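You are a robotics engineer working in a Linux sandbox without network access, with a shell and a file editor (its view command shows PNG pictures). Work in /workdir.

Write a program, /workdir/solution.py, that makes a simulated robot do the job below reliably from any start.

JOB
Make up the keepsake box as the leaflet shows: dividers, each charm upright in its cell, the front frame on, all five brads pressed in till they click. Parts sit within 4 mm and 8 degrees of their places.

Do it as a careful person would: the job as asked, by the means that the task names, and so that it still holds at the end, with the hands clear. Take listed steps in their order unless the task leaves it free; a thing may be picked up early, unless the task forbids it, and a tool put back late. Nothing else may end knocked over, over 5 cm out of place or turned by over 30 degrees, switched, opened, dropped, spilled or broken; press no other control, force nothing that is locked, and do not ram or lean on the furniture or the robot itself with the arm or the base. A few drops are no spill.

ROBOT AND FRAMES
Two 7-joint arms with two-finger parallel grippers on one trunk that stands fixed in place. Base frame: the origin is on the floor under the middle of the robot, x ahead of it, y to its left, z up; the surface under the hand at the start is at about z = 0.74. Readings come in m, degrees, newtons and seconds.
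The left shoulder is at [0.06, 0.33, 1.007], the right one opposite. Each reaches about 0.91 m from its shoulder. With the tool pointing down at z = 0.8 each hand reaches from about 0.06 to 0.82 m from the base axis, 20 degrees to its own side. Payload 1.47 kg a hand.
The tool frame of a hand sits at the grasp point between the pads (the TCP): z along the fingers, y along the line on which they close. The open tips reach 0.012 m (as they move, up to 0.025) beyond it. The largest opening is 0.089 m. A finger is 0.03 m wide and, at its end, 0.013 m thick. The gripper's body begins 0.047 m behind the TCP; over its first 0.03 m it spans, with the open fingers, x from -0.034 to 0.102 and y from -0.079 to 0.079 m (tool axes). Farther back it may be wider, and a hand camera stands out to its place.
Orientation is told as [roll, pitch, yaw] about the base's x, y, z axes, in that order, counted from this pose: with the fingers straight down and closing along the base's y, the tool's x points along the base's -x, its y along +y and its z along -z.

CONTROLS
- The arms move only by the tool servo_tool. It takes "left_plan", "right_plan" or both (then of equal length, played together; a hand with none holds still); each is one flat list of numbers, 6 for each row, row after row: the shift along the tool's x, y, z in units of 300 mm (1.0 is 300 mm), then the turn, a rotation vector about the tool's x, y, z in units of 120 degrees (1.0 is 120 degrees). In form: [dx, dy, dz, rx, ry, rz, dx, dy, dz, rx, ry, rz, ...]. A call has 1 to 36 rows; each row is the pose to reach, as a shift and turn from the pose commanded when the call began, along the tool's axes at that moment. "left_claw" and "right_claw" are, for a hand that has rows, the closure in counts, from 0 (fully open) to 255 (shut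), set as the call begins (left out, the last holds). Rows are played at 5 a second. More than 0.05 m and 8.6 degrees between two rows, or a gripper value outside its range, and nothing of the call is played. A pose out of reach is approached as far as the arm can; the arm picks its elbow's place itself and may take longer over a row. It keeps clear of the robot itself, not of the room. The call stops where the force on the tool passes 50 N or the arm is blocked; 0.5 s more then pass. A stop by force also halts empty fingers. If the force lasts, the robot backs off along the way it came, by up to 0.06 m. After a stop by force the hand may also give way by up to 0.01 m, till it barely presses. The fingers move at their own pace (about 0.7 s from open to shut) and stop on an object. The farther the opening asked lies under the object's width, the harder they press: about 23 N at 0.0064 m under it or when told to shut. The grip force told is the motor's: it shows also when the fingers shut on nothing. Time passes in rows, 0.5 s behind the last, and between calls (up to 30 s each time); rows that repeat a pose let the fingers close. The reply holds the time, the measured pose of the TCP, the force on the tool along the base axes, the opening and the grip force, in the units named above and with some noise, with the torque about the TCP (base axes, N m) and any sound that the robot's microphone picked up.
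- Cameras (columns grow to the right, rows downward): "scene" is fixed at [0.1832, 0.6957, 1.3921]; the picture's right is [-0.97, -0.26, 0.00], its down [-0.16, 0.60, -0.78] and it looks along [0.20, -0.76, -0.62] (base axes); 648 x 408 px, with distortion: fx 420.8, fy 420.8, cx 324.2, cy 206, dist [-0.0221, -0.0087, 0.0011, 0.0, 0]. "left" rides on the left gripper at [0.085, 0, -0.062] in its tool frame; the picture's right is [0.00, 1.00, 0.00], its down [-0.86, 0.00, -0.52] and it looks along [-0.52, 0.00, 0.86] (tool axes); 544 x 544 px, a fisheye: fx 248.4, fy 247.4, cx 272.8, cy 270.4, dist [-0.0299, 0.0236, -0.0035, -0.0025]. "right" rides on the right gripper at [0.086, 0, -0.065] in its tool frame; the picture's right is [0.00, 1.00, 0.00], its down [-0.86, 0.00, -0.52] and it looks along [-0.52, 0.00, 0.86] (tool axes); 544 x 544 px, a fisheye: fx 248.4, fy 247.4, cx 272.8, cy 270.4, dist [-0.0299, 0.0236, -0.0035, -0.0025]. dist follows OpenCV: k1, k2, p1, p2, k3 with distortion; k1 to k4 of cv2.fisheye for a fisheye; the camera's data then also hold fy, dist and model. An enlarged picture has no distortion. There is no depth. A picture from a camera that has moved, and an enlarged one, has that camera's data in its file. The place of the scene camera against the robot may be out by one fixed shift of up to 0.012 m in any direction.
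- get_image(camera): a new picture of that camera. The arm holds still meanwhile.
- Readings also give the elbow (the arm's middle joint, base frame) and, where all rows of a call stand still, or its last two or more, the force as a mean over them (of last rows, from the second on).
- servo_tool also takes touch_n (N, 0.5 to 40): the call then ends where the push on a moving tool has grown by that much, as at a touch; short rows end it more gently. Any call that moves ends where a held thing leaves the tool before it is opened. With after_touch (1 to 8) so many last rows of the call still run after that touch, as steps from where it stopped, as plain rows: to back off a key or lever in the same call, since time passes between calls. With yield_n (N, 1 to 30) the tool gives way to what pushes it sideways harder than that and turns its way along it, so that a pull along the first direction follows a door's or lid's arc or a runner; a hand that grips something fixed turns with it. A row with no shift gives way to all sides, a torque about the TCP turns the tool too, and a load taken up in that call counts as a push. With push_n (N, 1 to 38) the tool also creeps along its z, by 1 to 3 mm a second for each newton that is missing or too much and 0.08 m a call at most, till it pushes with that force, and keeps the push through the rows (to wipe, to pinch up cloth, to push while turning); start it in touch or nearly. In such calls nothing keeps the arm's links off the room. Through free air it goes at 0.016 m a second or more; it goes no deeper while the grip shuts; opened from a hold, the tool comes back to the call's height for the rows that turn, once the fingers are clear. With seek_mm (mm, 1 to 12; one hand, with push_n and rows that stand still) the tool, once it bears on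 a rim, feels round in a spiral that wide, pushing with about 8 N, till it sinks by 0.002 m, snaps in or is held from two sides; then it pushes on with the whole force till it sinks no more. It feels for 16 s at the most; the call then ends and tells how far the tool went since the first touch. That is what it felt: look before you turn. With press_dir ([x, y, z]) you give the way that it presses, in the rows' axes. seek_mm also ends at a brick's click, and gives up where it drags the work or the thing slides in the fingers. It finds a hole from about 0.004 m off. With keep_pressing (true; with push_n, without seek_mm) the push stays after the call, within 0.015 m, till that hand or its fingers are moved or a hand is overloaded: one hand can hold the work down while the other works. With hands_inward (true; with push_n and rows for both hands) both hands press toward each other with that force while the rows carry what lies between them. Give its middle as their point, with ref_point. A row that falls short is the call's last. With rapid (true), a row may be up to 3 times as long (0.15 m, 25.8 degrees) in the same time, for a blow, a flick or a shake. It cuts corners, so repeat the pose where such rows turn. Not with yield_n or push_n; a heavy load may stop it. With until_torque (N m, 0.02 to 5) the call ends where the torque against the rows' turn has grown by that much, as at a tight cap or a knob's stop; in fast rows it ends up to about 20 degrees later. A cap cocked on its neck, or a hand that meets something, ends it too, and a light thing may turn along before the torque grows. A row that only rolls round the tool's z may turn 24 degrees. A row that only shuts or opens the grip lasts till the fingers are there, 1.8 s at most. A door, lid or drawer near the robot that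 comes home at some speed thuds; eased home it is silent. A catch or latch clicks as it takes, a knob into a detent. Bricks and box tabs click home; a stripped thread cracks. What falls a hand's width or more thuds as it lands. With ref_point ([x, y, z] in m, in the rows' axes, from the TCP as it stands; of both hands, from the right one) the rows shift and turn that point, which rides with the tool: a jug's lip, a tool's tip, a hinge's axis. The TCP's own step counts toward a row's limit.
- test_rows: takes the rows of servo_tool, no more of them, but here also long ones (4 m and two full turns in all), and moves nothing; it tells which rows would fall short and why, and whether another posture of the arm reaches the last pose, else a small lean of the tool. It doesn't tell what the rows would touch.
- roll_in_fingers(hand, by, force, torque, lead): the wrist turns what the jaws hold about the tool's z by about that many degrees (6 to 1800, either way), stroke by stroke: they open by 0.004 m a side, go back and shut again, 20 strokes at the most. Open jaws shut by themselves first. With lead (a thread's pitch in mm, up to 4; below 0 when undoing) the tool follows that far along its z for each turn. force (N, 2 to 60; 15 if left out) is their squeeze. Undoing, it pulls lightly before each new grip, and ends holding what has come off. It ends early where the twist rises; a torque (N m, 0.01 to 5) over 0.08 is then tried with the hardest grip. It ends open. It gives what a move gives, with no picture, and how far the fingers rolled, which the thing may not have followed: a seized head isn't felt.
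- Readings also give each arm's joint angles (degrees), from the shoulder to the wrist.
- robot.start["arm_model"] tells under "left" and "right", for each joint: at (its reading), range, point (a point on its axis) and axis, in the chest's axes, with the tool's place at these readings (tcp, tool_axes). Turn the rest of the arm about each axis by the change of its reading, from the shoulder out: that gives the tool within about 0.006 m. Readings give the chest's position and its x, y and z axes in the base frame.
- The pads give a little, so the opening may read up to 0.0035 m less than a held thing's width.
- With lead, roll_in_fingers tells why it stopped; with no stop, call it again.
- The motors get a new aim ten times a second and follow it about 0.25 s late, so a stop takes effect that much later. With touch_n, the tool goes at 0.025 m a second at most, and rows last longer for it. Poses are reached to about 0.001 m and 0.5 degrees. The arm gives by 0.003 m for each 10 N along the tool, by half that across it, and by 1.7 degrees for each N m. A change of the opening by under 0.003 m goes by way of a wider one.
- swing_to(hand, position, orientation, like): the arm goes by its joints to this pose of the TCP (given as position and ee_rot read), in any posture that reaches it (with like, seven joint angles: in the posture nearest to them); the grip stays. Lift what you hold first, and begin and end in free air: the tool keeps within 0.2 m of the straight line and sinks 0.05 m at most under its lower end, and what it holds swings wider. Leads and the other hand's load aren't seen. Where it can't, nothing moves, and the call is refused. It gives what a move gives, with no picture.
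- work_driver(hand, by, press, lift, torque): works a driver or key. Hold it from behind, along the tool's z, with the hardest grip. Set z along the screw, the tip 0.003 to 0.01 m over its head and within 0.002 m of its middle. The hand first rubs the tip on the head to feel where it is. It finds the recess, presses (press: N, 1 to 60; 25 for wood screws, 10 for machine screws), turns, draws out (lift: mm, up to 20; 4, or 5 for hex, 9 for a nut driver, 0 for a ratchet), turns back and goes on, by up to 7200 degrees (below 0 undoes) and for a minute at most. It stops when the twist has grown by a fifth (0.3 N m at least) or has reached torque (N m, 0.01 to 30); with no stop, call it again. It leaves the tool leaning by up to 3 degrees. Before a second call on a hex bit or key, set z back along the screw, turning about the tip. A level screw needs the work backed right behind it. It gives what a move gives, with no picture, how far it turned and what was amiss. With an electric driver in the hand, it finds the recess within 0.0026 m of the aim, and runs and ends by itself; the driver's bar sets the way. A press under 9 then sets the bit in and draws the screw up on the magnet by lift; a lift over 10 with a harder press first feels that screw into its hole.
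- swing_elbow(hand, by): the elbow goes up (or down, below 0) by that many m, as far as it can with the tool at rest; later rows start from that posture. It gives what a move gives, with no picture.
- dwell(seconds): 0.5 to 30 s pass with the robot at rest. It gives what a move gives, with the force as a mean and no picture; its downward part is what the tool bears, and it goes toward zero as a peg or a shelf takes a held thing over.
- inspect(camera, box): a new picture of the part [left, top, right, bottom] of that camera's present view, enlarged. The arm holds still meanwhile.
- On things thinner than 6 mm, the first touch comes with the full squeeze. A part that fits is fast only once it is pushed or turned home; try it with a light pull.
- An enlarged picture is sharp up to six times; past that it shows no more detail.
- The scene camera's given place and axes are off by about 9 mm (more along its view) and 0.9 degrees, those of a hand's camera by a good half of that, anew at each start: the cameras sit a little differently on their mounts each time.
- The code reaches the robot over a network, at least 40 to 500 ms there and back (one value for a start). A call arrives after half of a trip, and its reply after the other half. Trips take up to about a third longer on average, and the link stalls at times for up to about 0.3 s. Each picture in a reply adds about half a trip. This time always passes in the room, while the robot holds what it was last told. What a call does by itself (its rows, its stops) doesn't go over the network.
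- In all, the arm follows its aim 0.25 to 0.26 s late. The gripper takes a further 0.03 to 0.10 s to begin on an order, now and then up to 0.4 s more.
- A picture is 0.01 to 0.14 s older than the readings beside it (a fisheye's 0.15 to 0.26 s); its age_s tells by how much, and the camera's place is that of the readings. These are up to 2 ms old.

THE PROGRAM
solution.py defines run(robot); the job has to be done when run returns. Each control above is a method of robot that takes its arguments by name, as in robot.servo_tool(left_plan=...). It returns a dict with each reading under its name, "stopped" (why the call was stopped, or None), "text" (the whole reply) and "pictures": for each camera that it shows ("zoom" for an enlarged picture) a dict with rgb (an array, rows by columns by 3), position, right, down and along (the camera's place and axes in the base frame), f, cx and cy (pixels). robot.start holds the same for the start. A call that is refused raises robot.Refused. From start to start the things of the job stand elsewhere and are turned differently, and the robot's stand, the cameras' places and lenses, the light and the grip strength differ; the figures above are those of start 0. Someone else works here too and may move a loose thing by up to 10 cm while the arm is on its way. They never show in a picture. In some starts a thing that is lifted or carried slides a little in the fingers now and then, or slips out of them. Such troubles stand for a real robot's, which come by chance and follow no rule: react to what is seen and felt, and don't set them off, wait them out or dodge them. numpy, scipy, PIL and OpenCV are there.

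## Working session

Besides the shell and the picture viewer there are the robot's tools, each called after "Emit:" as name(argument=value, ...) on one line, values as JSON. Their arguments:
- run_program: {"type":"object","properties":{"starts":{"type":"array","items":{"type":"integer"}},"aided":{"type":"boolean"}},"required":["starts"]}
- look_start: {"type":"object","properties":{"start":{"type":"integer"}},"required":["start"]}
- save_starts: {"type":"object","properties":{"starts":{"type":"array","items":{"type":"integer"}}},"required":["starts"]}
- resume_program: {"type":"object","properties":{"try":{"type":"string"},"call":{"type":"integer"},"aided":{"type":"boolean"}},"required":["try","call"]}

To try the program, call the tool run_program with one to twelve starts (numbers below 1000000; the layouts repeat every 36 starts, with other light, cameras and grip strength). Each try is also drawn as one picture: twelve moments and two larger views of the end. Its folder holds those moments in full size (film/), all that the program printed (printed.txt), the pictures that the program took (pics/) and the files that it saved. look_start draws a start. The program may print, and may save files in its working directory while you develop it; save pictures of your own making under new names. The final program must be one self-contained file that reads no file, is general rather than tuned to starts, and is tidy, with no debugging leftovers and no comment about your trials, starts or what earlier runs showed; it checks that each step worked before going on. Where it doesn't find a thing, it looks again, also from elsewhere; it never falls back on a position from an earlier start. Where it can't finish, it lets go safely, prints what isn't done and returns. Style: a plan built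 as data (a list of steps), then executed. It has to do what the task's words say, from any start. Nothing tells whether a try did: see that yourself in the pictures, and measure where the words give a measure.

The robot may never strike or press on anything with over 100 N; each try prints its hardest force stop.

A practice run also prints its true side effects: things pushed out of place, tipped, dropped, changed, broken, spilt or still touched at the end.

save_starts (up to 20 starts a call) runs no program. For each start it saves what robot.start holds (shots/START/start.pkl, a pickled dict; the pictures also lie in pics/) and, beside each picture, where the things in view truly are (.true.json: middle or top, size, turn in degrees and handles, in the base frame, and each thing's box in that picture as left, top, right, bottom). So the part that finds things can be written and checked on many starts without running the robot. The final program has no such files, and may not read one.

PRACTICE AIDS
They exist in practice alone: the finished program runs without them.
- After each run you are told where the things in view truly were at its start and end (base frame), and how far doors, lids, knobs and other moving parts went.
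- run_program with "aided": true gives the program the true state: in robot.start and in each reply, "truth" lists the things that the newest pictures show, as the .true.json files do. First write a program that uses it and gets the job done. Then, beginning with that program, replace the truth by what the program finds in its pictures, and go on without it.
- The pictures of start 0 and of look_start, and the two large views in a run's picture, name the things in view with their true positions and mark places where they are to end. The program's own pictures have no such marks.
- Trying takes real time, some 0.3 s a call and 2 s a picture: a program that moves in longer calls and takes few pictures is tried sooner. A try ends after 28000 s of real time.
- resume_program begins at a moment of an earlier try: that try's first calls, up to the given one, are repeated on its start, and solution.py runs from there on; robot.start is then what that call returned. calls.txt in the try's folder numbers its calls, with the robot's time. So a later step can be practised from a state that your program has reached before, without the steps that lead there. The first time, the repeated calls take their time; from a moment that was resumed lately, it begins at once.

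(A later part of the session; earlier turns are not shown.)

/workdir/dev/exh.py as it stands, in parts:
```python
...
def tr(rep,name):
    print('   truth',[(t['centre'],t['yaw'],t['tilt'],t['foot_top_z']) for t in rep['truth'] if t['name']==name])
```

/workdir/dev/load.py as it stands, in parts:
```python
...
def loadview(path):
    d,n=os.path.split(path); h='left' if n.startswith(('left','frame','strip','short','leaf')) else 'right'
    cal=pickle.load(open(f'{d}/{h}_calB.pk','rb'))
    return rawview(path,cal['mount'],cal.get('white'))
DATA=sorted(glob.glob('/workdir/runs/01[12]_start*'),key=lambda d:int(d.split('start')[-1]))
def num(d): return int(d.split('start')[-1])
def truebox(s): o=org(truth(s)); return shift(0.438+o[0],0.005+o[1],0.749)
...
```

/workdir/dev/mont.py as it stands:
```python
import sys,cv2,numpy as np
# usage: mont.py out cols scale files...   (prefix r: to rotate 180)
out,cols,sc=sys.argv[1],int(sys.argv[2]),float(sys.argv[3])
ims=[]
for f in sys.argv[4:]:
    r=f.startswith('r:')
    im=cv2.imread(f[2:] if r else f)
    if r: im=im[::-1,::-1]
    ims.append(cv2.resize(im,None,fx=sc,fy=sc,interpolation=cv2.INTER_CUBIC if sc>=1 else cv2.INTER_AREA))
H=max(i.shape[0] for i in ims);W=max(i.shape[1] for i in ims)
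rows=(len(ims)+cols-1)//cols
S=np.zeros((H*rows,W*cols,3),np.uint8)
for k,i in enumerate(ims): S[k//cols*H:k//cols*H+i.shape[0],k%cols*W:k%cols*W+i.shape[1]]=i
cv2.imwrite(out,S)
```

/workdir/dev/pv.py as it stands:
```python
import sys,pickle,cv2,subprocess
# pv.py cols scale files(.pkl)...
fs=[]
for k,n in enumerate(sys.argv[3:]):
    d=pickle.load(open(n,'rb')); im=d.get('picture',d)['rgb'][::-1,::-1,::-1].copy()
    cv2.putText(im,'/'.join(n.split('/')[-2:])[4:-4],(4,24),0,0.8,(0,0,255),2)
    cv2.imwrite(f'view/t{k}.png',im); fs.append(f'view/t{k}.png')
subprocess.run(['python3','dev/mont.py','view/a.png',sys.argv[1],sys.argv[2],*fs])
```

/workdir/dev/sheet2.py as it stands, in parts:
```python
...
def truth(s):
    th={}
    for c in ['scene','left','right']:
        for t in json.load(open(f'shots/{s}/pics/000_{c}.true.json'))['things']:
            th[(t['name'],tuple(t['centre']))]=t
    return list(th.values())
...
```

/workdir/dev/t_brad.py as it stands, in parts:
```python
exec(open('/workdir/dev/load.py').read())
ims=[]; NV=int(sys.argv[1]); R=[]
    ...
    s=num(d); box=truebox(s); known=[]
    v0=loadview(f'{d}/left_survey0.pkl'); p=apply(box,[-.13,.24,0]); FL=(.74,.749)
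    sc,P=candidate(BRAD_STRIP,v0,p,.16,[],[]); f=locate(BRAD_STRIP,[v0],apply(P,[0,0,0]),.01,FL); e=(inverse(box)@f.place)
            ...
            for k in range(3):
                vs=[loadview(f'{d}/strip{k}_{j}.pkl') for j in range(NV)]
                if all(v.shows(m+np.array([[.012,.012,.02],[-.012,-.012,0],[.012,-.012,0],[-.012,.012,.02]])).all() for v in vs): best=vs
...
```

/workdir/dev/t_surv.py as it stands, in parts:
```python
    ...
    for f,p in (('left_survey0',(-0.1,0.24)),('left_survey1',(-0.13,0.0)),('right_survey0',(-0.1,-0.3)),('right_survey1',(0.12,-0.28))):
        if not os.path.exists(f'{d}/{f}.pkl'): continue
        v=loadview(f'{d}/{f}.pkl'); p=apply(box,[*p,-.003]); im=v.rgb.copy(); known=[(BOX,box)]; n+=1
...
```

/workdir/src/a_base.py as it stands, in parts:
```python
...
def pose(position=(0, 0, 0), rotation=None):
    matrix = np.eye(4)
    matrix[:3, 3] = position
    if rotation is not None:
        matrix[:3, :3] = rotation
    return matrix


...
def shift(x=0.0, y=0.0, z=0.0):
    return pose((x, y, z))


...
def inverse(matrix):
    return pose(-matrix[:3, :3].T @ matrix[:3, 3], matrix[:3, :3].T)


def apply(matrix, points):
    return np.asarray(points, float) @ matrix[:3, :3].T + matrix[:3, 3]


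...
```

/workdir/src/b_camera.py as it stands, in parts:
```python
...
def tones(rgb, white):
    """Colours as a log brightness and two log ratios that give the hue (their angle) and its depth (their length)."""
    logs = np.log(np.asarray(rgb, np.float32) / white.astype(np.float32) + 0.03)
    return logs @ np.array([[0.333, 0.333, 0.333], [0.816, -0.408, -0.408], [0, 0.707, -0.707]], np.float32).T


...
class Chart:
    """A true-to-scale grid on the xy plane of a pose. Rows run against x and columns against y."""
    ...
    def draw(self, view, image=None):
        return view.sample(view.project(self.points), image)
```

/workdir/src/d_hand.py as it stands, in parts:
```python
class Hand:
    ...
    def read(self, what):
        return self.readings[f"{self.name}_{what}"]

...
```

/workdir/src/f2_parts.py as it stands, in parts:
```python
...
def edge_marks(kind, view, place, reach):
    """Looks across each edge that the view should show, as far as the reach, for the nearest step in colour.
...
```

View /workdir/view/a.png

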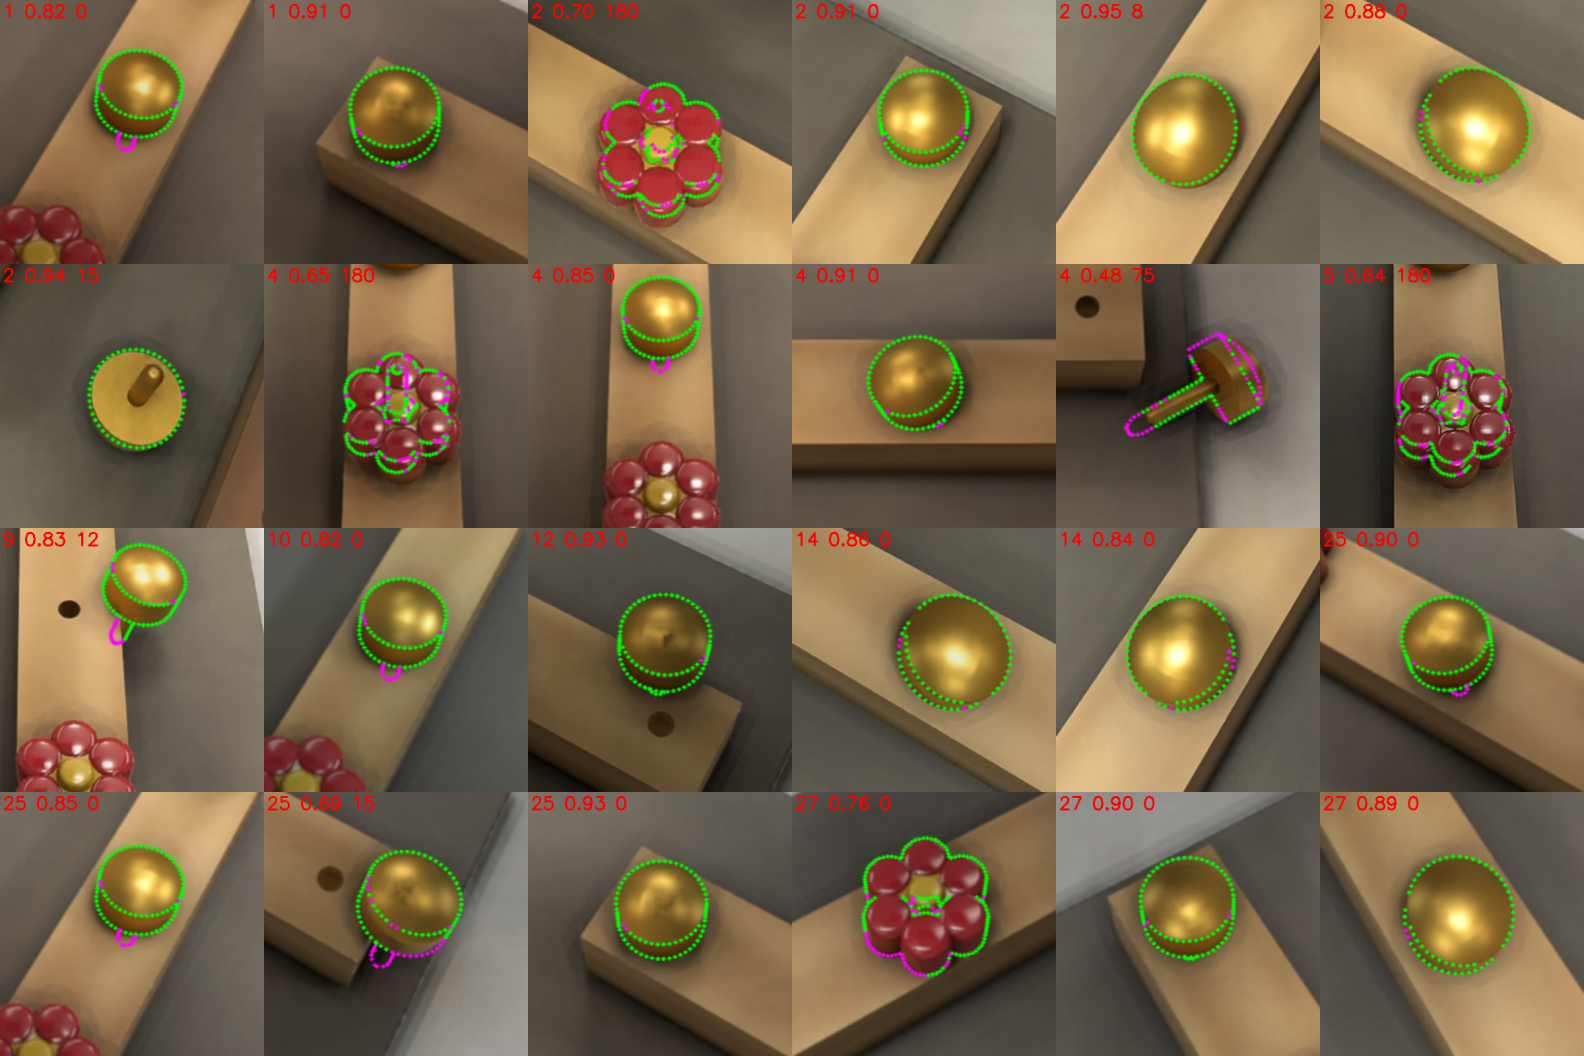

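```bash
cd /workdir; cat > dev/t_dim.py <<'EOF'
exec(open('/workdir/dev/load.py').read())
for s in range(36):
    for t in truth(s):
        if 'brad' in t['name'] and (t['tilt']!=0 or abs(t['centre'][2]-.766)>.0005): print(s,((np.array(t['centre'])-truebox(s)[:3,3])*1000).round(),t['tilt'],t['foot_top_z'])
R={}; kind=BRAD_STRIP
for d in DATA:
    s=num(d); P=truebox(s)@shift(-.157,.241,0)
    for v in [loadview(f'{d}/strip{k}_{j}.pkl') for k in range(3) for j in range(2)]:
        p,a,o,c=edge_marks(kind,v,P,2.5*MM); l=apply(inverse(P),p)*1000; al=a@P[:3,:3]
        for q,aa,oo,cc in zip(l,al,o,c):
            k='x%.1f'%q[0] if round(abs(q[0]),1)==12 else 'y%.1f'%q[1]
            R.setdefault((k,round(q[2]),int(np.sign(round(aa[2]*2)))),[]).append((oo*1000,cc,aa[2]))
for k in sorted(R,key=str):
    r=np.array(R[k]); g=r[r[:,1]>.25]
    if len(g)>40: print(k,len(r),len(g),np.percentile(g[:,0],[15,50,85]).round(2),'az %.2f'%g[:,2].mean(),'clear %.2f'%r[:,1].mean())
for s,p in ((2,(-108.6,157.5,10)),(35,(-110.9,149.9,10)),(31,(-199.7,145.4,10)),(1,(-157,194,30)),(4,(-157,194,30))):
  d=[d for d in DATA if num(d)==s][0]
  for f in ('strip0_0','strip0_1','left_survey0'):
    v=loadview(f'{d}/{f}.pkl'); ch=Chart(pose(apply(truebox(s),np.array(p)*MM)),6*MM,.5*MM); rgb=ch.draw(v); t=tones(rgb,v.white).reshape(-1,3)
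    print(s,f,np.median(rgb.reshape(-1,3),0),'hue',np.percentile(np.degrees(np.arctan2(t[:,2],t[:,1])),[10,50,90]).round(),'depth',np.percentile(np.hypot(t[:,1],t[:,2]),[10,50,90]).round(2),'L %.2f'%np.median(t[:,0]))
EOF
python3 dev/t_dim.py;  python3 dev/pv.py 4 0.75 runs/012_start{2,35,31,4}/strip0_1.pkl runs/011_start14/{left_survey0,strip0_0,strip1_0}.pkl runs/012_start{4,10,27,25}/strip2_1.pkl runs/012_start10/left_survey0.pkl
```

```text
4 [-144.  362.    2.] 101 [0.738, 0.764]
7 [-110.  337.   15.] 180 [0.749, 0.78]
11 [-164.  387.    6.] 180 [0.74, 0.771]
12 [-171.  328.   17.] 1 [0.751, 0.782]
15 [-120.  382.    0.] 92 [0.738, 0.76]
16 [-145.  352.   16.] 12 [0.748, 0.783]
18 [-106.  292.   15.] 180 [0.749, 0.78]
24 [-142.  345.   17.] 4 [0.75, 0.782]
25 [-159.  350.   17.] 4 [0.75, 0.782]
28 [-107.  283.   15.] 180 [0.749, 0.78]
31 [-142.  365.    1.] 99 [0.736, 0.765]
('x-12.0', 0, 0) 1041 1033 [-0.08  0.17  0.46] az -0.10 clear 0.88
('x-12.0', 22, 0) 652 623 [0.02 0.23 0.43] az 0.02 clear 0.95
('x-12.0', 22, 1) 1475 1190 [-0.26  0.01  0.24] az 0.41 clear 0.83
('x12.0', 0, -1) 1176 1162 [-0.14  0.15  0.53] az -0.28 clear 0.91
('x12.0', 0, 0) 404 404 [-0.11  0.07  0.36] az -0.17 clear 0.95
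('x12.0', 22, -1) 1179 1156 [0.02 0.23 0.51] az -0.31 clear 0.90
('x12.0', 22, 0) 1338 1265 [-0.05  0.13  0.34] az 0.08 clear 0.90
('x12.0', 22, 1) 318 283 [-0.27 -0.18 -0.  ] az 0.32 clear 0.91
('y-105.5', 22, 0) 48 47 [0.35 0.61 0.64] az 0.03 clear 0.98
('y-105.5', 22, 1) 136 102 [0.1  0.25 0.56] az 0.38 clear 0.79
('y105.5', 0, 0) 136 126 [0.26 0.7  0.92] az -0.15 clear 0.81
('y105.5', 22, 0) 80 75 [0.6  0.78 1.  ] az -0.07 clear 0.85
2 strip0_0 [175. 137.  54.] hue [46. 48. 48.] depth [0.74 0.76 1.02] L -0.47
2 strip0_1 [121.  88.  30.] hue [46. 46. 47.] depth [0.82 0.88 1.19] L -0.90
2 left_survey0 [246. 212. 106.] hue [50. 52. 55.] depth [0.42 0.53 0.74] L -0.02
35 strip0_0 [254. 229. 111.] hue [45. 54. 62.] depth [0.37 0.59 1.01] L -0.06
35 strip0_1 [175. 130.  55.] hue [45. 47. 47.] depth [0.75 0.78 1.17] L -0.58
35 left_survey0 [255. 252. 158.] hue [53. 62. 63.] depth [0.26 0.34 0.56] L 0.08
31 strip0_0 [128. 100.  32.] hue [49. 50. 51.] depth [0.84 0.88 1.1 ] L -0.75
31 strip0_1 [113.  88.  30.] hue [49. 50. 50.] depth [0.81 0.84 1.06] L -0.85
31 left_survey0 [139. 110.  36.] hue [50. 51. 51.] depth [0.8  0.86 1.15] L -0.66
1 strip0_0 [146. 106.  43.] hue [46. 48. 48.] depth [0.69 0.75 0.82] L -0.62
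1 strip0_1 [128.  89.  34.] hue [46. 47. 48.] depth [0.72 0.79 0.86] L -0.79
1 left_survey0 [182. 137.  63.] hue [45. 48. 51.] depth [0.35 0.63 0.81] L -0.35
4 strip0_0 [126.  93.  37.] hue [46. 47. 48.] depth [0.69 0.76 0.84] L -0.77
4 strip0_1 [142. 103.  42.] hue [46. 47. 48.] depth [0.7  0.77 0.85] L -0.66
4 left_survey0 [185. 142.  67.] hue [44. 48. 53.] depth [0.38 0.62 0.79] L -0.33
```

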